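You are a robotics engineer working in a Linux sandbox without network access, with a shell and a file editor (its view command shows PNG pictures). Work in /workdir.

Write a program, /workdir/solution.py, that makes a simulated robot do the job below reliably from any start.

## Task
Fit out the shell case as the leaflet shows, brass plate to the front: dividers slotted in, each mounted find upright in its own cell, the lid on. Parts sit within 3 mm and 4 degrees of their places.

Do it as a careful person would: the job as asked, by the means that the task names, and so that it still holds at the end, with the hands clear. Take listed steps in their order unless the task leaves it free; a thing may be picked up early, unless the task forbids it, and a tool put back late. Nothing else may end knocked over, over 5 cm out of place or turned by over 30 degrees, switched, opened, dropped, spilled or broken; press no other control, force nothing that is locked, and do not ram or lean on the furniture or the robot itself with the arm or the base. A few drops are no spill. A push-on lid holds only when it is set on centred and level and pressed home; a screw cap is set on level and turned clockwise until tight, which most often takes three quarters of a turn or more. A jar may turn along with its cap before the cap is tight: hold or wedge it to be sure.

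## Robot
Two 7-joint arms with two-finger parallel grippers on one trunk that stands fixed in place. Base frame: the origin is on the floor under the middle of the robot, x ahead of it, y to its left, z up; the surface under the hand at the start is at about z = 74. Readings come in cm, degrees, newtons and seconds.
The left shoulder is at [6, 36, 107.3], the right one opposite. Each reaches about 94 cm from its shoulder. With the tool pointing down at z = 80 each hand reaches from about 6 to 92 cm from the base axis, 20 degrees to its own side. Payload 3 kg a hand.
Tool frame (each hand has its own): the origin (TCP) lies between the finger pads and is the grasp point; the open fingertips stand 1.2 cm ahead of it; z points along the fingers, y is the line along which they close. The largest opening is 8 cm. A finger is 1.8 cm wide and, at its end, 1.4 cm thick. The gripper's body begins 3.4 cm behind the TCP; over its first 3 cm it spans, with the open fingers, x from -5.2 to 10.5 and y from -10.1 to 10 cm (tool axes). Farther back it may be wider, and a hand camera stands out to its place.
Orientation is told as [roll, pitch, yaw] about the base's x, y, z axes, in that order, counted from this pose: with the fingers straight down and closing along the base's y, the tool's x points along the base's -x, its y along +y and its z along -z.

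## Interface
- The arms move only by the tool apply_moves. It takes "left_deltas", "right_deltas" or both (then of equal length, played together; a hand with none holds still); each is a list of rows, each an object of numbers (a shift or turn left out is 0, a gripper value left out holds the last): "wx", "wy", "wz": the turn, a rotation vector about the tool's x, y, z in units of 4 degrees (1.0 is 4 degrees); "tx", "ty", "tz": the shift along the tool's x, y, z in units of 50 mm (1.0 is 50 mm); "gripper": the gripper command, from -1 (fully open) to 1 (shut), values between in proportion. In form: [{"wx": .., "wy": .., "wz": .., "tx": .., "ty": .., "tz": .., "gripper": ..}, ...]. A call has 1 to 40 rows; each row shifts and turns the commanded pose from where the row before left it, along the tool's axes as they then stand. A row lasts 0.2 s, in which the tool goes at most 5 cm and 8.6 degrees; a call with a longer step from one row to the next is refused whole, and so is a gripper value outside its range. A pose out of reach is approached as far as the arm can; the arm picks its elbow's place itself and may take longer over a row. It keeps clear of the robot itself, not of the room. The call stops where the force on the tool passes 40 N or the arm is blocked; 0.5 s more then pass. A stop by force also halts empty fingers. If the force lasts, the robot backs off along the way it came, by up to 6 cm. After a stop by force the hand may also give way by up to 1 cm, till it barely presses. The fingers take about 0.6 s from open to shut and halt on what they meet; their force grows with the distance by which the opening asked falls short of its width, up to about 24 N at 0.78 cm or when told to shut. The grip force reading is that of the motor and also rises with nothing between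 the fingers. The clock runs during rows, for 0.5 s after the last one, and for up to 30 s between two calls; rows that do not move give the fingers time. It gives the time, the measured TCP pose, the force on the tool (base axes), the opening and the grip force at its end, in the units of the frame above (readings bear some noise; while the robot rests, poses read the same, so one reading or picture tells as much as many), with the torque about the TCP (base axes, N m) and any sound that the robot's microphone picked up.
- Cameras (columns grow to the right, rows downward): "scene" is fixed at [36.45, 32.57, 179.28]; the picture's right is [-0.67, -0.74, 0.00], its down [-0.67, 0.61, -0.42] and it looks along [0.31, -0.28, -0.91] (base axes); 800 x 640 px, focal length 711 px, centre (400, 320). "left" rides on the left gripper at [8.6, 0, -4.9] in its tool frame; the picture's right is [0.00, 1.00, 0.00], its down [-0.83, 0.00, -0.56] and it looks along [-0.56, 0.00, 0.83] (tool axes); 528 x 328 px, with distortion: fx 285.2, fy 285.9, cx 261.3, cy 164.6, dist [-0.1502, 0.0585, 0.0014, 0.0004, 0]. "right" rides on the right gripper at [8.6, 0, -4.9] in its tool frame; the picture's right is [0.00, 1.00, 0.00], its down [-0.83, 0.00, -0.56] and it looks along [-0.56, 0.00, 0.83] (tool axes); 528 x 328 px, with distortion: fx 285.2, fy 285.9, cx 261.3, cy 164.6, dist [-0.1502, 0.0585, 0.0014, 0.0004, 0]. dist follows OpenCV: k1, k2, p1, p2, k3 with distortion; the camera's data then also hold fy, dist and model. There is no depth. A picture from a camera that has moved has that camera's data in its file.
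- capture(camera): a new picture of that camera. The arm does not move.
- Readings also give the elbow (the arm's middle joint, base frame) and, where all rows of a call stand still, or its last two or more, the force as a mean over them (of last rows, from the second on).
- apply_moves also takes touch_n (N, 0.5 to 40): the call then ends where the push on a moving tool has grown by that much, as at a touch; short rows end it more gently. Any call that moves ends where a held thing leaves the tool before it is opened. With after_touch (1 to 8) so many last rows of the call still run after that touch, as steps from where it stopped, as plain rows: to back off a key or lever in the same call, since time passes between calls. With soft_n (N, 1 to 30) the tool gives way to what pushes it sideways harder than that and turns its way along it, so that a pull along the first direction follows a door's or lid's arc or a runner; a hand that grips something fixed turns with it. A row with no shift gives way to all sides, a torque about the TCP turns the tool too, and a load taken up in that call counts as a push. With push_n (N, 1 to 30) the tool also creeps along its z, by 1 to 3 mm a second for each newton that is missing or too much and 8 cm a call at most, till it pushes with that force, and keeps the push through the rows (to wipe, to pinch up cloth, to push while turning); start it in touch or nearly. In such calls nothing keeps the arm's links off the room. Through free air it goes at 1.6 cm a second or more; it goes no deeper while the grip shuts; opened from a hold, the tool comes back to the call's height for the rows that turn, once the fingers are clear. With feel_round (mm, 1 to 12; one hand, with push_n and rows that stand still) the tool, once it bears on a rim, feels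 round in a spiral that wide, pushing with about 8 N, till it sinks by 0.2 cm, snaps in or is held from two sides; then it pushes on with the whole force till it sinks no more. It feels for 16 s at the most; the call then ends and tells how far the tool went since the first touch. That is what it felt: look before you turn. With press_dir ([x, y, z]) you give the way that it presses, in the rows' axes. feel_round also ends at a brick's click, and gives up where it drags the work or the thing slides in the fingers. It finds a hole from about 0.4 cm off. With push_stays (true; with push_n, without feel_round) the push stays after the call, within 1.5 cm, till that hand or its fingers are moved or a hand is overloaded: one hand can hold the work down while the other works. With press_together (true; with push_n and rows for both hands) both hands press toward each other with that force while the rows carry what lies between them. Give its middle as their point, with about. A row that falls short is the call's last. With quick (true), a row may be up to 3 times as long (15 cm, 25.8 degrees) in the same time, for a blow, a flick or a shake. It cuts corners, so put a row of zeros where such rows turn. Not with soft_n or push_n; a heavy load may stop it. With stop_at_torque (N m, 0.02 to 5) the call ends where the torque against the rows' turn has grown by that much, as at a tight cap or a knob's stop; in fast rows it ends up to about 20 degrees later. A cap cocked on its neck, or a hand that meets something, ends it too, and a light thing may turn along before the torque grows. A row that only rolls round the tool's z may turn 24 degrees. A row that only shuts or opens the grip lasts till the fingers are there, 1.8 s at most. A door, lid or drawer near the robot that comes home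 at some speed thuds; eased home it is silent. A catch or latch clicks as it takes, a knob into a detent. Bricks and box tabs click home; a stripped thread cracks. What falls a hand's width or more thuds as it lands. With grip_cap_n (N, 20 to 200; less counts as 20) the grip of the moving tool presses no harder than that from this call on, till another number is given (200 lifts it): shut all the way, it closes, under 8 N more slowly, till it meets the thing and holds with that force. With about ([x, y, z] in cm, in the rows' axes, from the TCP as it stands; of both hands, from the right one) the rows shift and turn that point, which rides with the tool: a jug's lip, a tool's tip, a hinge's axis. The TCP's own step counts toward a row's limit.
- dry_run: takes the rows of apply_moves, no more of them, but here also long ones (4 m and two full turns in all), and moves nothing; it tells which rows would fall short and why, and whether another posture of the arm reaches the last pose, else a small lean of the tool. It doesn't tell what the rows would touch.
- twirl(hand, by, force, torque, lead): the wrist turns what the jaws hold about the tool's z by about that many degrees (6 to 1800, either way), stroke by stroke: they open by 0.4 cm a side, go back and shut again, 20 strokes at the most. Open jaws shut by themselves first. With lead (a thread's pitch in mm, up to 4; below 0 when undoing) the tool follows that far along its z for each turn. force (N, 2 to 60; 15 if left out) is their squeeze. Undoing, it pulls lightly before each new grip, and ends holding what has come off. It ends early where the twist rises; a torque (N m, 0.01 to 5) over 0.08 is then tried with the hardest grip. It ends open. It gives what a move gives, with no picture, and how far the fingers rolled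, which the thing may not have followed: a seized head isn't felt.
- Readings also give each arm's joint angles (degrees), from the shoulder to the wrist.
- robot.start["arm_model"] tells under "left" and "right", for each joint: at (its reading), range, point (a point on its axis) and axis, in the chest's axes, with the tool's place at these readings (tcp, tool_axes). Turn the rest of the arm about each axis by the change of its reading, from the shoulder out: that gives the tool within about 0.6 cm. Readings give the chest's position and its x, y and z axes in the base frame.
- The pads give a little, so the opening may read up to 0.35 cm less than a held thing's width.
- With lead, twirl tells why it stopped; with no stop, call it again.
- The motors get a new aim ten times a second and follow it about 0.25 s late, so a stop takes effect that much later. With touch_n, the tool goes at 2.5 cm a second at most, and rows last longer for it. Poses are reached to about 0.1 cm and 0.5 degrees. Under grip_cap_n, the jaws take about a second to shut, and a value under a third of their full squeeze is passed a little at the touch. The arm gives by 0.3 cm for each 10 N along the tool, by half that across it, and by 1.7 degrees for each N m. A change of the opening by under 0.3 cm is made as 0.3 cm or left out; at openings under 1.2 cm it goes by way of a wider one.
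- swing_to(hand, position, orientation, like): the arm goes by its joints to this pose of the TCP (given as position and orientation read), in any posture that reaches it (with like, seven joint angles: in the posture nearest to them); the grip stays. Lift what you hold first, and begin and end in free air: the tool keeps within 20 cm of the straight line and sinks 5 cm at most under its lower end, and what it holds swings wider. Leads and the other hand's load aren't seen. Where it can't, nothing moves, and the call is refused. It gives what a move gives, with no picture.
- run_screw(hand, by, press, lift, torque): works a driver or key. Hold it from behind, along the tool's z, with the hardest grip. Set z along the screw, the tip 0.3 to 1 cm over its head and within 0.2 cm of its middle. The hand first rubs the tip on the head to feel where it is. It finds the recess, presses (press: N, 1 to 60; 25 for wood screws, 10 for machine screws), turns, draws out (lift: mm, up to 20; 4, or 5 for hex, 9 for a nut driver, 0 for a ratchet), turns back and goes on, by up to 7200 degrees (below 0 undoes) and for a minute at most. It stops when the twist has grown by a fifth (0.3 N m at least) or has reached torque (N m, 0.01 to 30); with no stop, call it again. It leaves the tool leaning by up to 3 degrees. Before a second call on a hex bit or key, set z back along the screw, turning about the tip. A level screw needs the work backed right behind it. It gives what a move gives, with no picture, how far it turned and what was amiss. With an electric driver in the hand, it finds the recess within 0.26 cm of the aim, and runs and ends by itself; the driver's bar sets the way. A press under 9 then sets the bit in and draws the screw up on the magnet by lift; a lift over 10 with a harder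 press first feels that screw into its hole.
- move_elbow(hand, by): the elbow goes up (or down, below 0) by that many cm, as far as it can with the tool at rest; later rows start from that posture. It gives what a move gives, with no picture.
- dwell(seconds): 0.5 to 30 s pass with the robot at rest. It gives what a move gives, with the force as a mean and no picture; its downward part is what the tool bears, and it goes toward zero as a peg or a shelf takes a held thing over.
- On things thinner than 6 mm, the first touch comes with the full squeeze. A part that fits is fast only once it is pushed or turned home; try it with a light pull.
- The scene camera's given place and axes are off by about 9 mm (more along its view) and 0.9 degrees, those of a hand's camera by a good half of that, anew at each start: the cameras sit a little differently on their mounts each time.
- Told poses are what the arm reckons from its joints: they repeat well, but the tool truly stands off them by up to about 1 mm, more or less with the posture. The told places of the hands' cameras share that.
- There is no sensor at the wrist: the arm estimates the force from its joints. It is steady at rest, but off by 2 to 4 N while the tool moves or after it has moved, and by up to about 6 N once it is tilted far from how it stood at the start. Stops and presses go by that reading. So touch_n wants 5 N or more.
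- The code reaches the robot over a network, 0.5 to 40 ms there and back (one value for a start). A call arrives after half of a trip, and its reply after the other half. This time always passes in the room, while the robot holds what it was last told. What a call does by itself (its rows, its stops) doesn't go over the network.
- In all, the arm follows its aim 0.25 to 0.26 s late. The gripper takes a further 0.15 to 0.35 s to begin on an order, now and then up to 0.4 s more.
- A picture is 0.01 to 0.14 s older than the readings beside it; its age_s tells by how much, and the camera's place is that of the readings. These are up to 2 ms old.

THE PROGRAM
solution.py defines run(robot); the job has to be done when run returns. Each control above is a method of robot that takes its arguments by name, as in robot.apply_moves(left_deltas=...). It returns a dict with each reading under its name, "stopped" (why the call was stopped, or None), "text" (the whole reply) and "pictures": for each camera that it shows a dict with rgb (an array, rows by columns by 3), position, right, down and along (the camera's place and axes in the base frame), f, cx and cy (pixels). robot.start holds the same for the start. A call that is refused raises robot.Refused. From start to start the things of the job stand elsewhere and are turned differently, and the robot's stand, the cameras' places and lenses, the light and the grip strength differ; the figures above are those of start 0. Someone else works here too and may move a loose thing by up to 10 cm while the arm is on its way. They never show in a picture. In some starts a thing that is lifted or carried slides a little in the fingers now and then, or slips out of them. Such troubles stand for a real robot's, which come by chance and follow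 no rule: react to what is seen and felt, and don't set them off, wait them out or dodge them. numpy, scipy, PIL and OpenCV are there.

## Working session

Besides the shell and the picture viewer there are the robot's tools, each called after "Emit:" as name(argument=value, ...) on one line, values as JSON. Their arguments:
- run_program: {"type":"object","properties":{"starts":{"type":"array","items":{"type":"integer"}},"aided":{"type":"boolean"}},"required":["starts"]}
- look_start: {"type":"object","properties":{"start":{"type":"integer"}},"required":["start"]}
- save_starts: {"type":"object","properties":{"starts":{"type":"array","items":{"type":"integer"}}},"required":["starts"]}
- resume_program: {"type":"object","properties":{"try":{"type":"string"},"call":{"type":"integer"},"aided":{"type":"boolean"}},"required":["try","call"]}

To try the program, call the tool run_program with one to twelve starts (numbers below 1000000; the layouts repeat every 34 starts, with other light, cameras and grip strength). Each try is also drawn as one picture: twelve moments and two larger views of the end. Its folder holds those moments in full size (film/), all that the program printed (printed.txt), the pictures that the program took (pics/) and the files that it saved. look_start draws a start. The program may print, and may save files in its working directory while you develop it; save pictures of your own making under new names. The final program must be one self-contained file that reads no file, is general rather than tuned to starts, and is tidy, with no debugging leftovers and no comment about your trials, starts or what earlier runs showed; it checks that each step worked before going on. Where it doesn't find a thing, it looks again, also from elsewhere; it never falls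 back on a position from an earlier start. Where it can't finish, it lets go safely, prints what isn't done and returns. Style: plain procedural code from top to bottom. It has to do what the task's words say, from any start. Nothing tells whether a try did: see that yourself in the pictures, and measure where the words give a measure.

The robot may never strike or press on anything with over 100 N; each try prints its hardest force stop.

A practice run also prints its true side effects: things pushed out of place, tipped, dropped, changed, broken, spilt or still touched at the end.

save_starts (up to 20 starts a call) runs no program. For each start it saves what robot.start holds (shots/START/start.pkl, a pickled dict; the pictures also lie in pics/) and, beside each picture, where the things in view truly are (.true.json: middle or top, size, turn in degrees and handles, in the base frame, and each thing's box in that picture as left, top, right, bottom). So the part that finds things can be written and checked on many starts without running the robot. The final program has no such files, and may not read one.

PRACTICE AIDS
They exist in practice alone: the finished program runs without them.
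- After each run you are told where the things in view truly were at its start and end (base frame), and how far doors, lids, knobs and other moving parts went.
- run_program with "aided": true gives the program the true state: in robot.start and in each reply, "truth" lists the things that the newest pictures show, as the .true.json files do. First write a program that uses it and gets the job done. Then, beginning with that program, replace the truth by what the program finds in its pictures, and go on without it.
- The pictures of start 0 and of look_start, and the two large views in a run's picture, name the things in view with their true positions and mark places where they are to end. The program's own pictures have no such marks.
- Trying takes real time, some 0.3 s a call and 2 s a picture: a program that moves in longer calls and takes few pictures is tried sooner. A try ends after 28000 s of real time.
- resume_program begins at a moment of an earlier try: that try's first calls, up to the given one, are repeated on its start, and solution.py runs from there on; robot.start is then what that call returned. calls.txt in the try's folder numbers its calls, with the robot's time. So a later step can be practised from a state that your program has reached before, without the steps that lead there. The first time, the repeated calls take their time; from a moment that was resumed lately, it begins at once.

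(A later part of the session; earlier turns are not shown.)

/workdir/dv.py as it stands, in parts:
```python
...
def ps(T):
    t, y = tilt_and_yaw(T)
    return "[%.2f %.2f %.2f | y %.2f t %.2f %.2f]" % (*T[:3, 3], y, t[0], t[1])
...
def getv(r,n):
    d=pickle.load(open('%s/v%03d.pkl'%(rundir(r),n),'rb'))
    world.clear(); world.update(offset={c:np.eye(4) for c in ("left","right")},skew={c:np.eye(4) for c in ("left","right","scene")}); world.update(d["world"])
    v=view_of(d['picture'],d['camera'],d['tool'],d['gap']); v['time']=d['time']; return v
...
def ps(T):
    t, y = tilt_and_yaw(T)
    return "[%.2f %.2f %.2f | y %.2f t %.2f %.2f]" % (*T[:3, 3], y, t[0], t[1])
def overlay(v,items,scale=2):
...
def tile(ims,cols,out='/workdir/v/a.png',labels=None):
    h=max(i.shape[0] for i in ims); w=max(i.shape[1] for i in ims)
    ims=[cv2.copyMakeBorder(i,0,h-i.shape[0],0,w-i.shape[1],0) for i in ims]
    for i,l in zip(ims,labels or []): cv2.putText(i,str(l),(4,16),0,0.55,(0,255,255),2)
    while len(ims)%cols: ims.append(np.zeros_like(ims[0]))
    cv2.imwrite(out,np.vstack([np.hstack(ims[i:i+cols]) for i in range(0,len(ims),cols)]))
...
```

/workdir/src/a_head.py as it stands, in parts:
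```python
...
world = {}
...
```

```bash
cd /workdir && grep -E "^   board|^board" runs/063_start145/printed.txt | cut -c1-170 | head -14;  grep -E "^   board|^board" runs/063_start146/printed.txt | cut -c1-170 | sed -n '3,8p;14,36p'; cat > t69.py <<'E'
from dv import *
ims=[]
for r,n,h in (('145',41,'left'),('145',45,'left'),('146',83,'right'),('146',93,'right')):
    v=getv('/workdir/runs/063_start'+r,n); v2=getv('/workdir/runs/063_start'+r,n+1); b=world['boards'][h]; v=getv('/workdir/runs/063_start'+r,n)
    ims.append(overlay(v,[(b,board_outline)],1.5)); print([ (t['name'],t['centre']) for t in world['truth'] if 'board' in t['name']], ps(b))
tile(ims,2)
E
python3 t69.py
```

```text
   board 16 [71.90 27.51 74.00 | y -3.12 t 0.00 0.00] [72.28 27.50 74.00 | y -3.16 t 0.00 0.00] [0.73]
   board 17 [72.83 -28.61 74.00 | y -0.03 t 0.00 0.00] [72.73 -28.58 74.00 | y -0.16 t 0.00 0.00] [0.81]
   board 22 [71.90 27.55 74.00 | y -3.24 t 0.00 0.00] [72.38 27.49 74.00 | y -3.19 t 0.00 0.00] [0.72]
   board 23 [69.94 27.65 74.00 | y -2.87 t 0.00 0.00] [70.44 27.63 74.00 | y -2.95 t 0.00 0.00] [0.72]
board slid left [72.38 27.49 74.00 | y -3.19 t 0.00 0.00] [70.44 27.63 74.00 | y -2.95 t 0.00 0.00] {'case': np.float64(8.735283814885364), 'left': np.float64(1.942318869
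   board 24 [69.93 27.69 74.00 | y -2.95 t 0.00 0.00] [70.38 27.65 74.00 | y -2.99 t 0.00 0.00] [0.72]
   board 25 [69.43 27.63 74.00 | y -2.95 t 0.00 0.00] [69.93 27.62 74.00 | y -3.00 t 0.00 0.00] [0.71]
board slid left [70.38 27.65 74.00 | y -2.99 t 0.00 0.00] [69.93 27.62 74.00 | y -3.00 t 0.00 0.00] {'case': np.float64(8.735283814885364), 'left': np.float64(2.389481211
   board 26 [72.83 -28.57 74.00 | y -0.16 t 0.00 0.00] [72.75 -28.59 74.00 | y -0.16 t 0.00 0.00] [0.8]
   board 27 [69.81 -28.59 74.00 | y -0.21 t 0.00 0.00] [69.66 -28.56 74.00 | y -0.35 t 0.00 0.00] [0.84]
board slid right [72.75 -28.59 74.00 | y -0.16 t 0.00 0.00] [69.66 -28.56 74.00 | y -0.35 t 0.00 0.00] {'case': np.float64(8.735283814885364), 'left': np.float64(2.389481
   board 41 [69.93 27.62 74.00 | y -3.00 t 0.00 0.00] [71.25 27.57 74.00 | y -3.06 t 0.00 0.00] [0.72, 0.71, 0.7, 0.61]
   board 45 [71.25 27.57 74.00 | y -3.06 t 0.00 0.00] [71.17 27.58 74.00 | y -3.06 t 0.00 0.00] [0.7, 0.7, 0.59, 0.7]
   board 49 [71.17 27.58 74.00 | y -3.06 t 0.00 0.00] [68.31 27.72 74.00 | y -3.00 t 0.00 0.00] [0.7, 0.7, 0.71, 0.74]
   board 20 [71.47 30.29 74.00 | y -0.98 t 0.00 0.00] [71.39 30.29 74.00 | y -1.02 t 0.00 0.00] [0.74]
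   board 21 [70.11 30.28 74.00 | y -1.49 t 0.00 0.00] [69.92 30.28 74.00 | y -1.47 t 0.00 0.00] [0.71]
board slid left [71.39 30.29 74.00 | y -1.02 t 0.00 0.00] [69.92 30.28 74.00 | y -1.47 t 0.00 0.00] {'case': np.float64(8.50307714989502), 'left': np.float64(1.4705065495
   board 22 [72.86 -28.53 74.00 | y -0.22 t 0.00 0.00] [72.77 -28.58 74.00 | y -0.09 t 0.00 0.00] [0.75]
   board 23 [69.94 -28.60 74.00 | y -0.03 t 0.00 0.00] [69.78 -28.58 74.00 | y -0.24 t 0.00 0.00] [0.75]
board slid right [72.77 -28.58 74.00 | y -0.09 t 0.00 0.00] [69.78 -28.58 74.00 | y -0.24 t 0.00 0.00] {'case': np.float64(8.50307714989502), 'left': np.float64(1.4705065
   board 54 [63.96 30.51 74.00 | y -1.65 t 0.00 0.00] [63.98 30.51 74.00 | y -1.66 t 0.00 0.00] [0.78, 0.49, 0.53, 0.51]
   board 55 [61.35 30.59 74.00 | y -1.66 t 0.00 0.00] [61.17 30.76 74.00 | y -1.92 t 0.00 0.00] [0.89, 0.89, 0.55, 0.49, 0.66, 0.66, 0.89, 0.89]
board slid left [63.98 30.51 74.00 | y -1.66 t 0.00 0.00] [61.17 30.76 74.00 | y -1.92 t 0.00 0.00] {'case': np.float64(8.50307714989502), 'left': np.float64(10.269401254
   board 79 [69.78 -28.58 74.00 | y -0.24 t 0.00 0.00] [69.85 -28.57 74.00 | y -0.25 t 0.00 0.00] [0.76, 0.7, 0.7, 0.66]
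   board 83 [69.85 -28.57 74.00 | y -0.25 t 0.00 0.00] [67.78 -28.53 74.00 | y -0.24 t 0.00 0.00] [0.76, 0.76, 0.78, 0.76]
   board 84 [67.78 -28.53 74.00 | y -0.24 t 0.00 0.00] [67.62 -28.54 74.00 | y -0.29 t 0.00 0.00] [0.7, 0.7, 0.54, 0.57, 0.7, 0.7, 0.54, 0.57]
board slid right [67.78 -28.53 74.00 | y -0.24 t 0.00 0.00] [67.62 -28.54 74.00 | y -0.29 t 0.00 0.00] {'case': np.float64(8.50307714989502), 'left': np.float64(10.269401
   board 88 [67.62 -28.54 74.00 | y -0.29 t 0.00 0.00] [67.65 -28.51 74.00 | y -0.50 t 0.00 0.00] [0.74, 0.76, 0.59, 0.57]
   board 92 [67.65 -28.51 74.00 | y -0.50 t 0.00 0.00] [67.66 -28.53 74.00 | y -0.56 t 0.00 0.00] [0.72, 0.71, 0.56, 0.59]
   board 93 [67.66 -28.53 74.00 | y -0.56 t 0.00 0.00] [67.61 -28.52 74.00 | y -0.55 t 0.00 0.00] [0.68, 0.7, 0.57, 0.57, 0.68, 0.7, 0.57, 0.57]
board slid right [67.66 -28.53 74.00 | y -0.56 t 0.00 0.00] [67.61 -28.52 74.00 | y -0.55 t 0.00 0.00] {'case': np.float64(8.50307714989502), 'left': np.float64(10.269401
   board 97 [67.61 -28.52 74.00 | y -0.55 t 0.00 0.00] [67.67 -28.52 74.00 | y -0.58 t 0.00 0.00] [0.7, 0.62, 0.58, 0.61]
   board 98 [67.67 -28.52 74.00 | y -0.58 t 0.00 0.00] [67.62 -28.52 74.00 | y -0.53 t 0.00 0.00] [0.72, 0.73, 0.57, 0.6, 0.72, 0.73, 0.57, 0.6]
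board slid right [67.67 -28.52 74.00 | y -0.58 t 0.00 0.00] [67.62 -28.52 74.00 | y -0.53 t 0.00 0.00] {'case': np.float64(8.50307714989502), 'left': np.float64(10.269401
   board 102 [67.62 -28.52 74.00 | y -0.53 t 0.00 0.00] [67.62 -28.50 74.00 | y -0.52 t 0.00 0.00] [0.71, 0.72, 0.59, 0.6]
   board 103 [67.62 -28.50 74.00 | y -0.52 t 0.00 0.00] [67.62 -28.50 74.00 | y -0.53 t 0.00 0.00] [0.71, 0.72, 0.57, 0.57, 0.71, 0.72, 0.57, 0.57]
board slid right [67.62 -28.50 74.00 | y -0.52 t 0.00 0.00] [67.62 -28.50 74.00 | y -0.53 t 0.00 0.00] {'case': np.float64(8.50307714989502), 'left': np.float64(10.269401
   board 107 [67.62 -28.50 74.00 | y -0.53 t 0.00 0.00] [67.67 -28.50 74.00 | y -0.53 t 0.00 0.00] [0.74, 0.64, 0.58, 0.58]
   board 111 [67.67 -28.50 74.00 | y -0.53 t 0.00 0.00] [67.64 -28.50 74.00 | y -0.53 t 0.00 0.00] [0.72, 0.72, 0.59, 0.57]
   board 112 [67.64 -28.50 74.00 | y -0.53 t 0.00 0.00] [67.67 -28.52 74.00 | y -0.57 t 0.00 0.00] [0.77, 0.75, 0.57, 0.57, 0.77, 0.75, 0.57, 0.57]
board slid right [67.64 -28.50 74.00 | y -0.53 t 0.00 0.00] [67.67 -28.52 74.00 | y -0.57 t 0.00 0.00] {'case': np.float64(8.50307714989502), 'left': np.float64(10.269401
   board 116 [67.67 -28.52 74.00 | y -0.57 t 0.00 0.00] [67.62 -28.50 74.00 | y -0.53 t 0.00 0.00] [0.71, 0.72, 0.56, 0.58]
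   board 117 [67.62 -28.50 74.00 | y -0.53 t 0.00 0.00] [67.71 -28.48 74.00 | y -0.55 t 0.00 0.00] [0.74, 0.64, 0.59, 0.57, 0.74, 0.64, 0.59, 0.57]
[('case lid board', [69.4, 27.7, 74.8]), ('mounted shell board', [69.7, -28.5, 74.8])] [71.25 27.57 74.00 | y -3.06 t 0.00 0.00]
[('case lid board', [69.4, 27.7, 74.8]), ('mounted shell board', [69.7, -28.5, 74.8])] [71.17 27.58 74.00 | y -3.06 t 0.00 0.00]
[('mounted shell board', [69.9, -28.5, 74.8]), ('case lid board', [61.3, 30.9, 74.8])] [67.78 -28.53 74.00 | y -0.24 t 0.00 0.00]
[('mounted shell board', [68.7, -28.5, 74.8]), ('case lid board', [61.3, 30.9, 74.8])] [67.61 -28.52 74.00 | y -0.55 t 0.00 0.00]
```

View /workdir/v/a.png

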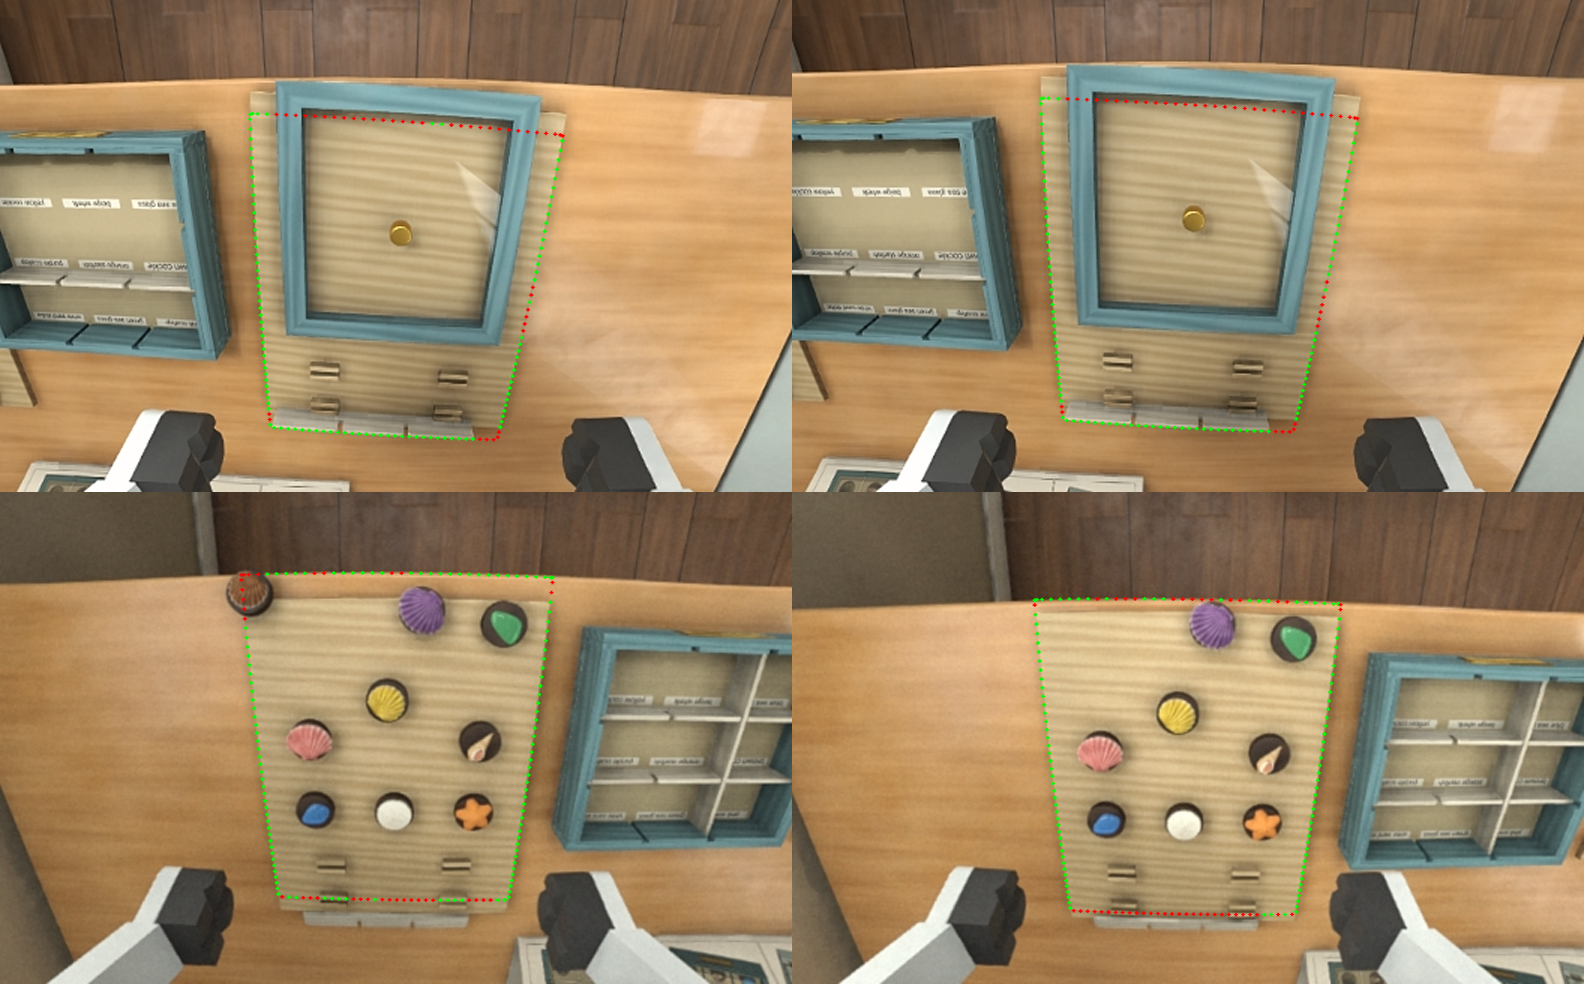

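```bash
cd /workdir && ls && wc -l src/*.py && cat mk.sh clean.py
```

```text
__pycache__
cam.py
cellrows.pkl
cellstat.py
cellstat2.py
chk.py
clean.py
data.py
dragstat.py
dstat.py
dstat2.py
dv.py
e1.py
e10.py
e11.py
e12.py
e13.py
e14.py
e15.py
e16.py
e17.py
e18.py
e19.py
e2.py
e20.py
e21.py
e22.py
e23.py
e24.py
e25.py
e26.py
e27.py
e28.py
e29.py
e3.py
e30.py
e31.py
e32.py
e33.py
e4.py
e5.py
e6.py
e7.py
e8.py
e9.py
ed.py
fallen_cases.pkl
firststat.py
fit0.py
full.py
heldviews.pkl
lf.py
lg.sh
lib0.py
lidviews.pkl
m0_left.npy
m0_right.npy
mk.sh
mkstate.py
mont.py
old_case_part.txt
p.py
p1.py
p54.py
p54b.py
p54c.py
p54d.py
p55.py
p57.py
p57b.py
p57c.py
p60.py
p61.py
p62.py
p63.py
pc.py
pics
pv.py
rel.py
roomstat.py
rs.py
runs
sd.py
shots
slidestat.py
sm.py
sol_v1.py
solution.py
sr.py
src
src_bak_042
src_bak_044
src_bak_048
src_bak_053
src_bak_056
src_bak_058
src_bak_059
src_bak_061
start0
state.py
strayfits.pkl
t1.py
t10.py
t11.py
t12.py
t13.py
t14.py
t15.py
t16.py
t17.py
t18.py
t19.py
t2.py
t20.py
t21.py
t22.py
t23.py
t24.py
t25.py
t26.py
t27.py
t28.py
t3.py
t30.py
t31.py
t32.py
t33.py
t34.py
t35.py
t36.py
t37.py
t38.py
t4.py
t40.py
t41.py
t42.py
t43.py
t44.py
t45.py
t46.py
t47.py
t48.py
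t49.py
t5.py
t50.py
t51.py
t52.py
t53.py
t54.py
t55.py
t56.py
t6.py
t60.py
t61.py
t62.py
t63.py
t64.py
t65.py
t66.py
t67.py
t68.py
t69.py
t7.py
t8.py
t9.py
t_sd.py
t_sd2.py
t_w.py
t_w2.py
tr.py
v
   110 src/a_head.py
    85 src/b_geom.py
   182 src/c_motion.py
   180 src/d_vision.py
    92 src/dbg.py
   220 src/e_parts.py
   276 src/f_survey.py
   320 src/g_looks.py
   357 src/h_dividers.py
   485 src/i_finds.py
   114 src/j_lid.py
    90 src/k_main.py
  2511 total
#!/bin/bash
# usage: mk.sh experiment.py
cd /workdir; cat src/[a-z]_*.py src/dbg.py "$@" > solution.py; python3 -m py_compile solution.py
"""Builds the clean solution.py from src/ without the development statements."""
import ast, glob, re, sys
s = "".join(open(f).read() for f in sorted(glob.glob('/workdir/src/[a-z]_*.py')))
def rep(a, b):
    global s
    assert s.count(a) == 1, (a, s.count(a))
    s = s.replace(a, b)
s = s.replace("ok = creep(", "creep(").replace("except robot.Refused as refusal:", "except robot.Refused:")
s = re.sub(r'\n *view\.setdefault\("dbg".*', '', s)
def debug(n):
    if isinstance(n, ast.If): return not n.orelse and all(debug(b) for b in n.body)
    if not (isinstance(n, ast.Expr) and isinstance(n.value, ast.Call) and isinstance(n.value.func, ast.Name)): return False
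    f = n.value.func.id
    if f == "print": return not isinstance(n.value.args[0], ast.JoinedStr)
    return f in ("st", "pt", "mark", "dbg_slip", "look")
lines = s.split("\n"); cuts = []
def walk(n):
    for c in ast.iter_child_nodes(n):
        if isinstance(c, ast.stmt) and debug(c): cuts.append(c)
        else: walk(c)
walk(ast.parse(s))
for c in sorted(cuts, key=lambda c: (-c.lineno, -c.col_offset)):
    assert c.lineno == c.end_lineno, lines[c.lineno - 1]
    l = lines[c.lineno - 1]
    l = l[:c.col_offset].rstrip().rstrip(";") + l[c.end_col_offset:]
    lines[c.lineno - 1] = l if l.strip(" ;") else None
s = "\n".join(l for l in lines if l is not None)
s = re.sub(r'\n{4,}', '\n\n\n', s)
s = re.sub(r'\n+# -----', '\n\n\n# -----', s).rstrip() + "\n"
rep('''    pose = find_in_cell(view, name)
    return pose
''', '''    return find_in_cell(view, name)
''')
rep("merit, hand, pose, hold, turn = ways[", "_, hand, pose, hold, turn = ways[")
rep("merit, hand, start, hold = ways_into_cell", "_, hand, start, hold = ways_into_cell")
tree = ast.parse(s)
used = {n.id for n in ast.walk(tree) if isinstance(n, ast.Name) and isinstance(n.ctx, ast.Load)}
top = [n.name for n in tree.body if isinstance(n, (ast.FunctionDef, ast.ClassDef))]
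top += [t.id for n in tree.body if isinstance(n, ast.Assign) for t in ast.walk(n.targets[0]) if isinstance(t, ast.Name)]
top += [(a.asname or a.name) for n in tree.body if isinstance(n, (ast.Import, ast.ImportFrom)) for a in n.names]
print("unused:", [t for t in top if t not in used and t != "run"], "twice:", {t for t in top if top.count(t) > 1})
for f in ast.walk(tree):
    if isinstance(f, ast.FunctionDef):
        st = {n.id for n in ast.walk(f) if isinstance(n, ast.Name) and isinstance(n.ctx, ast.Store)} | {a.arg for a in f.args.args}
        ld = {n.id for n in ast.walk(f) if isinstance(n, ast.Name) and isinstance(n.ctx, ast.Load)}
        if st - ld - {"_"}: print("unused local", f.name, st - ld - {"_"})
import builtins
stored = {n.id for n in ast.walk(tree) if isinstance(n, ast.Name) and isinstance(n.ctx, ast.Store)} | {n.arg for n in ast.walk(tree) if isinstance(n, ast.arg)}
stored |= {n.name for n in ast.walk(tree) if isinstance(n, (ast.FunctionDef, ast.ExceptHandler))}
print("undefined:", used - stored - set(top) - set(dir(builtins)))
print([l.strip()[:60] for l in s.split("\n") if "print(" in l or re.search(r'\S; \S', l.split('"""')[0].split("#")[0]) or '"n"' in l])
print(len(s.split("\n")), "lines; long:", sum(len(l) > 130 for l in s.split("\n")))
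open(sys.argv[1] if len(sys.argv) > 1 else '/workdir/solution.py', 'w').write(s)
```

```bash
cd /workdir && cat src/a_head.py src/b_geom.py src/c_motion.py
```

```text
"""Fits out the shell case: long dividers, short dividers, nine mounted finds, lid.

Lengths are in cm and angles in degrees. A pose is a 4 x 4 matrix in the base frame. A part's
origin is the middle of its underside; the case's x axis points away from its brass plate.
"""
from contextlib import suppress
from itertools import product

import cv2
import numpy as np
from scipy import ndimage
from scipy.optimize import least_squares, linprog
from scipy.spatial.transform import Rotation

# The robot.
SHOULDER = {"left": np.array([6.0, 36.0, 107.3]), "right": np.array([6.0, -36.0, 107.3])}
SIDE = {"left": 1, "right": -1}
OTHER = {"left": "right", "right": "left"}
ARM_LENGTH = 71.9
WRIST_BACK, WRIST_ASIDE = 20.7, 8.8
WRIST_MIDDLE, WRIST_SWING = 45.0, 147.0
ELBOW_OUT = 51.0
FINGERTIP, FINGER_HALF, FINGER_THICK = 1.2, 0.88, 1.57
PAD_THICK, PAD_END = 0.965, 0.98
MAX_GAP = 8.0
CAMERA_PLACE = np.array([8.6, 0.0, -4.96])
CAMERA_CORNER = (11.0, 0.0, -4.6)
CAMERA_AXIS = np.array([-0.562, 0.0, 0.827])
TOOL_DOWN = np.diag([-1.0, 1.0, -1.0])
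UP = np.array([0.0, 0.0, 1.0])
TOUCH, JAM = 6.0, 12.0

# The parts.
TABLE = 74.0
CLEAR = TABLE + 10
BOARD_HALF, BOARD_THICK = (17.0, 13.0), 0.8
HOLDERS_AHEAD, HOLDERS_ASIDE, HOLDER_HALF = (9.8, 14.6), 6.5, (0.9, 1.55, 0.7)
CASE_HALF, CASE_INSIDE, CASE_HEIGHT, CASE_FLOOR = (10.3, 11.5), (9.1, 10.3), 4.6, 1.2
CASE_DEPTH = CASE_HEIGHT - CASE_FLOOR
CELL_PITCH, CELL_HALF = (6.2, 7.0), (2.9, 3.3)
LABEL_AHEAD, LABEL_HALF = 2.3, (0.44, 2.9)
DIVIDER_LENGTH = {"long": 21.3, "short": 18.9}
DIVIDER_THICK, DIVIDER_HEIGHT = 0.4, 2.6
NOTCHES = {"long": (3.5, 2.0), "short": (3.1, 0.6)}
MOUNT_RADIUS, MOUNT_HEIGHT, SHELL_TOP = 1.9, 1.2, 2.4
LID_LIP, LID_TOP, LID_FRAME, KNOB_TOP = 0.6, 1.4, 1.95, 3.4
WOOD, FELT, BRASS, CELL_LIGHT = (0.397, 0.345, 0.258), (0.379, 0.35, 0.272), (0.47, 0.37, 0.16), 130.0

# The leaflet's plan: where the dividers stand, and the finds from the far left to the near right.
SLOTS = [("long", (3.1, 0.0), 0.0), ("long", (-3.1, 0.0), 0.0), ("short", (0.0, 3.5), 90.0), ("short", (0.0, -3.5), 90.0)]
FINDS = ["pink scallop", "green sea glass", "white sand dollar",
         "brown cockle", "orange starfish", "purple scallop",
         "blue sea glass", "beige whelk", "yellow cockle"]

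# Per find: the shell's red, green and blue share and brightness; the dark share near it and farther out.
FIND_LOOKS = {"pink scallop": (0.447, 0.288, 0.265, 1.14, 0.07, 0),
              "green sea glass": (0.257, 0.444, 0.299, 0.77, 0.50, 0),
              "white sand dollar": (0.347, 0.341, 0.313, 1.30, 0.13, 0),
              "brown cockle": (0.463, 0.323, 0.214, 0.70, 0.29, 0),
              "orange starfish": (0.499, 0.330, 0.171, 1.25, 0.25, 0),
              "purple scallop": (0.357, 0.268, 0.374, 0.72, 0.11, 0),
              "blue sea glass": (0.208, 0.331, 0.461, 0.90, 0.55, 0),
              "beige whelk": (0.399, 0.338, 0.261, 1.03, 0.58, 0),
              "yellow cockle": (0.452, 0.387, 0.161, 1.07, 0.25, 0)}
LOOKS_SPREAD, LOOKS_MOST = (0.018, 0.01, 0.018, 0.18, 0.12, 0.12), (99, 99, 99, 6, 5, 5)

# The shells, turned as in the leaflet: their rims (half or a fifth of a regular one), where ribs meet.
SHELL_RIM = {
    "green sea glass": ((0.06, -1.63), (0.9, -1.0), (1.25, -0.31), (1.12, 0.08), (-0.02, 1.31), (-0.45, 1.5),
                        (-0.89, 1.06), (-0.99, 0.4), (-0.75, -0.75), (-0.49, -1.43), (-0.26, -1.66)),
    "blue sea glass": ((0.25, -1.4), (0.72, -0.96), (1.09, 0.06), (1.11, 0.47), (0.68, 1.24), (-0.03, 1.66),
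                       (-0.82, 0.99), (-1.05, 0.3), (-0.67, -0.56), (0.0, -1.29)),
    "beige whelk": ((0, -1.78), (0.65, -1.22), (0.72, -0.72), (0.1, 1.3), (-0.1, 1.3), (-0.72, -0.72), (-0.65, -1.22)),
    "cockle": ((1.44, 0), (1.33, 0.93), (0.84, 1.48), (0.34, 1.65), (0.11, 1.61), (-0.21, 1.63), (-0.43, 1.49),
               (-0.7, 1.44), (-0.84, 1.24), (-1.12, 1.08), (-1.2, 0.81), (-1.41, 0.57), (-1.39, 0.3), (-1.49, 0)),
    "scallop": ((1.7, 0), (1.68, 0.65), (1.25, 0.8), (0.9, 1.57), (0.5, 1.93), (0, 2.05), (-0.69, 1.88),
                (-1.41, 1.18), (-1.62, 0.5), (-1.66, 0)),
    "orange starfish": ((1.75, -0.2), (1.75, 0.2), (0.93, 0.68)),
    "white sand dollar": ((1.67, 0), (1.59, 0.52), (1.35, 0.98), (0.98, 1.35))}
RIM_HEIGHT = 1.4
HINGE = {"scallop": 1.55, "cockle": 1.5}
FIVEFOLD = ("orange starfish", "white sand dollar")
PALE = ("beige whelk", "white sand dollar")
PETAL_ANGLE = 54.0

# How the work is done: the case's place, the TCP's height on a part, the fingertips' in a cell.
CASE_WORKS_AT, MOST_PULL, MAY_STAY = 65.0, 9.0, 4.0
SLIDE_STEP = 0.4
DIVIDER_GRIPS, DIVIDER_GAP, DIVIDER_CARRY = (2.2, 2.8), 1.8, TABLE + 8.6
ENDS_AHEAD = {"long": (7.0, 4.0), "short": (7.6, 4.0)}
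LYING_GAP, HANDOVER = 3.6, (58.0, 0.0, 100.0)
KNOB_GRIP, KNOB_LEAN, LID_CARRY = 3.05, 22.0, TABLE + 10.2
FIND_GRIPS, FIND_GAP, FIND_CARRY = (1.45, 2.0), 4.8, TABLE + 7.4
FIND_SQUEEZE, FIND_WIDTHS, DIVIDER_WIDTHS, FIND_LEAN = 3.3, (3.5, 4.3), (0.2, 0.6), 22.0
CELL_YAWS, SCALLOP_TWIST = (38, -38, 142, -142), 1.7
TIPS_IN_MIDDLE, TIPS_AT_WALL = 0.9, 1.6
FIND_OFF, FIND_OFF_LATER = (0.18, 2.6), (0.06, 0.6)

# What the program knows at the moment; run() fills it.
world = {}


class Trouble(Exception):
    """A step cannot be finished."""


class Slipped(Exception):
    """The carried part has left the fingers; tells the tool's pose at that moment."""


# ---------------------------------------------------------------- geometry

def turned(vector):
    return Rotation.from_rotvec(vector, degrees=True).as_matrix()


def turn_vector(matrix):
    return Rotation.from_matrix(matrix[:3, :3]).as_rotvec(degrees=True)


def pose_of(position=(0, 0, 0), turn=np.eye(3)):
    pose = np.eye(4)
    pose[:3, :3], pose[:3, 3] = turn, position
    return pose


def flat_pose(position, yaw=0.0):
    return pose_of(position, turned(UP * yaw))


def shifted(pose, shift):
    return pose_of(shift) @ pose


def at_height(pose, z):
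    return shifted(pose, UP * (z - pose[2, 3]))


def nudged(pose, change):
    """The pose turned by change[:3] and shifted by change[3:] in its own axes."""
    return pose @ pose_of(change[3:], turned(change[:3]))


def inverse(pose):
    return np.linalg.inv(pose)


def carried(pose, points):
    return np.asarray(points, float) @ pose[:3, :3].T + pose[:3, 3]


def unit(vectors):
    return vectors / np.maximum(np.linalg.norm(vectors, axis=-1, keepdims=True), 1e-9)


def wrapped(angle, period=360.0):
    return (angle + period / 2) % period - period / 2


def heading(vector):
    return np.degrees(np.arctan2(vector[1], vector[0]))


def tilt_and_yaw(turn):
    """Splits a turn into a yaw followed by a tilt about a level axis."""
    axis = turn[:3, 2]
    tilt = unit(np.cross(UP, axis)) * np.degrees(np.arccos(np.clip(axis[2], -1, 1)))
    return tilt, heading(turned(-tilt) @ turn[:3, 0])


def tilt_of(pose):
    return np.degrees(np.arccos(np.clip(pose[2, 2], -1, 1)))


def yaw_of(pose):
    return tilt_and_yaw(pose)[1]


def apart(first, second):
    """Distance and angle between two poses."""
    step = inverse(first) @ second
    return np.linalg.norm(step[:3, 3]), np.linalg.norm(turn_vector(step))


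def beyond_edge(pose, half, points):
    """How far points lie outside a rectangle, as seen from above; negative inside."""
    over = np.abs(carried(inverse(pose), points)[..., :2]) - half
    return np.linalg.norm(np.maximum(over, 0), axis=-1) + np.minimum(over.max(-1), 0)


def tool_pose(position, yaw=0.0, lean=0.0):
    """Fingers down; a positive lean about their closing line lifts the camera's side."""
    return pose_of(position, turned(UP * yaw) @ turned([0, lean, 0]) @ TOOL_DOWN)


# ---------------------------------------------------------------- moving the arms

def reading(hand, name):
    return world["reply"][f"{hand}_{name}"]


def tool_now(hand):
    turn = Rotation.from_euler("xyz", reading(hand, "orientation"), degrees=True).as_matrix()
    return world["skew"][hand] @ pose_of(reading(hand, "position"), turn @ TOOL_DOWN) @ world["offset"][hand]


def bearing(hand, position):
    return heading(np.asarray(position) - SHOULDER[hand])


def tool_angles(hand, pose):
    """Tilt and yaw of the tool, the yaw counted the way that the wrist can turn."""
    tilt, yaw = tilt_and_yaw(pose[:3, :3] @ TOOL_DOWN)
    middle = bearing(hand, pose[:3, 3]) - SIDE[hand] * WRIST_MIDDLE
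    return tilt, middle + wrapped(yaw - middle)


def spare_reach(hand, pose):
    """How much arm is left at this pose; negative where the arm or the wrist falls short."""
    middle = bearing(hand, pose[:3, 3]) - SIDE[hand] * WRIST_MIDDLE
    if abs(tool_angles(hand, pose)[1] - middle) > WRIST_SWING:
        return -99.0
    axis = pose[:3, 2]
    flange = pose[:3, 3] - WRIST_BACK * axis - SHOULDER[hand]
    along = flange @ axis
    across = np.linalg.norm(flange - along * axis) - WRIST_ASIDE
    return ARM_LENGTH - np.hypot(along, across)


def way_between(hand, start, end, step, turn):
    """Evenly spaced poses from start (left out) to end; a lean turns along with the tool."""
    (tilt0, yaw0), (tilt1, yaw1) = tool_angles(hand, start), tool_angles(hand, end)
    lean0, lean1 = tilt0 @ turned(UP * yaw0), tilt1 @ turned(UP * yaw1)
    shift = end[:3, 3] - start[:3, 3]
    angle = np.hypot(np.linalg.norm(lean1 - lean0), yaw1 - yaw0)
    count = int(np.ceil(max(np.linalg.norm(shift) / step, angle / turn, 1)))
    return [pose_of(start[:3, 3] + part * shift,
                    turned(UP * (yaw0 + part * (yaw1 - yaw0))) @ turned(lean0 + part * (lean1 - lean0)) @ TOOL_DOWN)
            for part in np.arange(1, count + 1) / count]


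def send(hand, rows, **options):
    world["reply"] = world["robot"].apply_moves(**{f"{hand}_deltas": rows}, **options)
    return world["reply"]["stopped"]


def move(hand, *goals, step=4.0, turn=7.0, rest=1, **options):
    """Takes the tool through the goals in straight lines; tells whether it got to the last."""
    way = [world["aim"][hand]]
    for goal in goals:
        way += way_between(hand, way[-1], goal, step, turn)
    way += [way[-1]] * rest
    for first in range(0, len(way) - 1, 40):
        part = way[first:first + 41]
        steps = [world["offset"][hand] @ inverse(a) @ b @ inverse(world["offset"][hand]) for a, b in zip(part, part[1:])]
        rows = [dict(zip(("wx", "wy", "wz", "tx", "ty", "tz"),
                         np.r_[turn_vector(s) / 4, s[:3, 3] / 5].round(6).tolist())) for s in steps]
        stopped = send(hand, rows, **options)
        distance, angle = apart(part[-1], tool_now(hand))
        short = bool(stopped) or distance > 1.0 or angle > 3
        world["aim"][hand] = tool_now(hand) if short else part[-1]
        if world["holding"] == hand and reading(hand, "finger_gap") < world["empty gap"] + 0.15:
            world["holding"] = None
            dbg_slip(hand)
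            raise Slipped(tool_now(hand))
        if short:
            return False
    return True


def settle(hand, goal, within=0.05, tries=4):
    """Corrects what the joints leave over at a goal."""
    for _ in range(tries):
        now = tool_now(hand)
        distance, angle = apart(now, goal)
        if distance < within and angle < 6 * within:
            return
        error = inverse(now) @ goal
        move(hand, nudged(world["aim"][hand], 0.6 * np.r_[turn_vector(error), error[:3, 3]]))


def set_gap(hand, gap, **options):
    send(hand, [{"gripper": float(1 - 2 * gap / MAX_GAP)}] * 3, **options)
    if world["holding"] == hand:
        world["holding"] = None
    return reading(hand, "finger_gap")


def grasp(hand, gap=0.0, **options):
    """Closes the fingers toward a gap, on a part that is wider; gives the gap that they halt at."""
    width = set_gap(hand, gap, **options)
    world["holding"], world["empty gap"] = hand, gap
    if tool_now(hand)[2, 3] < CLEAR:
        world["gripped at"] = tool_now(hand)
    return width


def creep(hand, goal, step=0.3, turn=0.5):
    """Goes on in short steps, each making up for the last one's error; False at a touch."""
    planned = tool_now(hand)
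    for target in way_between(hand, planned, goal, step, turn):
        error = inverse(tool_now(hand)) @ planned
        if error[2, 3] > 0.25:
            return False
        aim = nudged(world["aim"][hand] @ inverse(planned) @ target, 0.8 * np.r_[turn_vector(error), error[:3, 3]])
        if not move(hand, aim, touch_n=TOUCH):
            return False
        planned = target
    return True


def rise(hand, height, step=1.0):
    """Straight up to a height, if the hand is below it."""
    aim = world["aim"][hand]
    return aim[2, 3] >= height or move(hand, at_height(aim, height), step=step)


def swing(hand, goal):
    """Goes to a pose high in the air by the joints, in the posture nearest to the one that the arm began with."""
    robot, told = world["robot"], inverse(world["skew"][hand]) @ goal @ inverse(world["offset"][hand])
    angles = Rotation.from_matrix(told[:3, :3] @ TOOL_DOWN).as_euler("xyz", degrees=True)
    rise(hand, CLEAR + 10, step=3)
    try:
        world["reply"] = robot.swing_to(hand=hand, position=told[:3, 3].tolist(), orientation=angles.tolist(),
                                        like=robot.start[f"{hand}_joint angles"])
        world["aim"][hand] = tool_now(hand)
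        if world["reply"]["stopped"]: print("EVENT swing", hand, world["reply"]["stopped"])
    except robot.Refused as refusal:
        print("EVENT refused", hand, ps(tool_now(hand)), refusal)
        move(hand, goal)


def park(hand):
    """Takes a hand out of the way."""
    goal = tool_pose((42.0, SIDE[hand] * 40.0, 100.0))
    if apart(world["aim"][hand], goal)[0] > 2:
        swing(hand, goal)


def within_reach(hand, pose, spare):
    """The pose, drawn toward the shoulder till so much of the arm is left."""
    back = unit((SHOULDER[hand] - pose[:3, 3]) * (1, 1, 0))
    for _ in range(60):
        if not -99 < spare_reach(hand, pose) < spare:
            break
        pose = shifted(pose, 0.7 * back)
    return pose


def travel(hand, goal, height=CLEAR, step=4.0):
    """Up, over and down to a goal, with the other hand out of the way; an arm that gets stuck starts afresh."""
    park(OTHER[hand])
    if world["holding"] != hand and SIDE[hand] * reading(hand, "elbow")[1] > ELBOW_OUT:
        park(hand)
    for attempt in range(2):
        if attempt:
            print("EVENT travel short", hand, "%.1f %.1f" % apart(tool_now(hand), goal), reading(hand, "joint angles"), ps(goal))
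            swing(hand, tool_pose((HANDOVER[0], SIDE[hand] * 20.0, HANDOVER[2])))
        up, over = (at_height(pose, max(height, pose[2, 3])) for pose in (world["aim"][hand], goal))
        between = [within_reach(hand, pose, 0.4) for pose in way_between(hand, up, over, 0.98 * step, 6.8)[:-1]]
        move(hand, up, *between, over, goal, step=step, rest=3)
        if np.less(apart(tool_now(hand), goal), (3, 10)).all():
            return True
    return False


def put_back(hand):
    """Sets what a hand holds down where it was gripped."""
    travel(hand, at_height(world["gripped at"], CLEAR), step=2)
    move(hand, shifted(world["gripped at"], -0.3 * UP), step=0.3, touch_n=TOUCH)
    set_gap(hand, reading(hand, "finger_gap") + 0.8)
    rise(hand, CLEAR)


def nearer_hand(point):
    return "left" if point[1] > 0 else "right"
```

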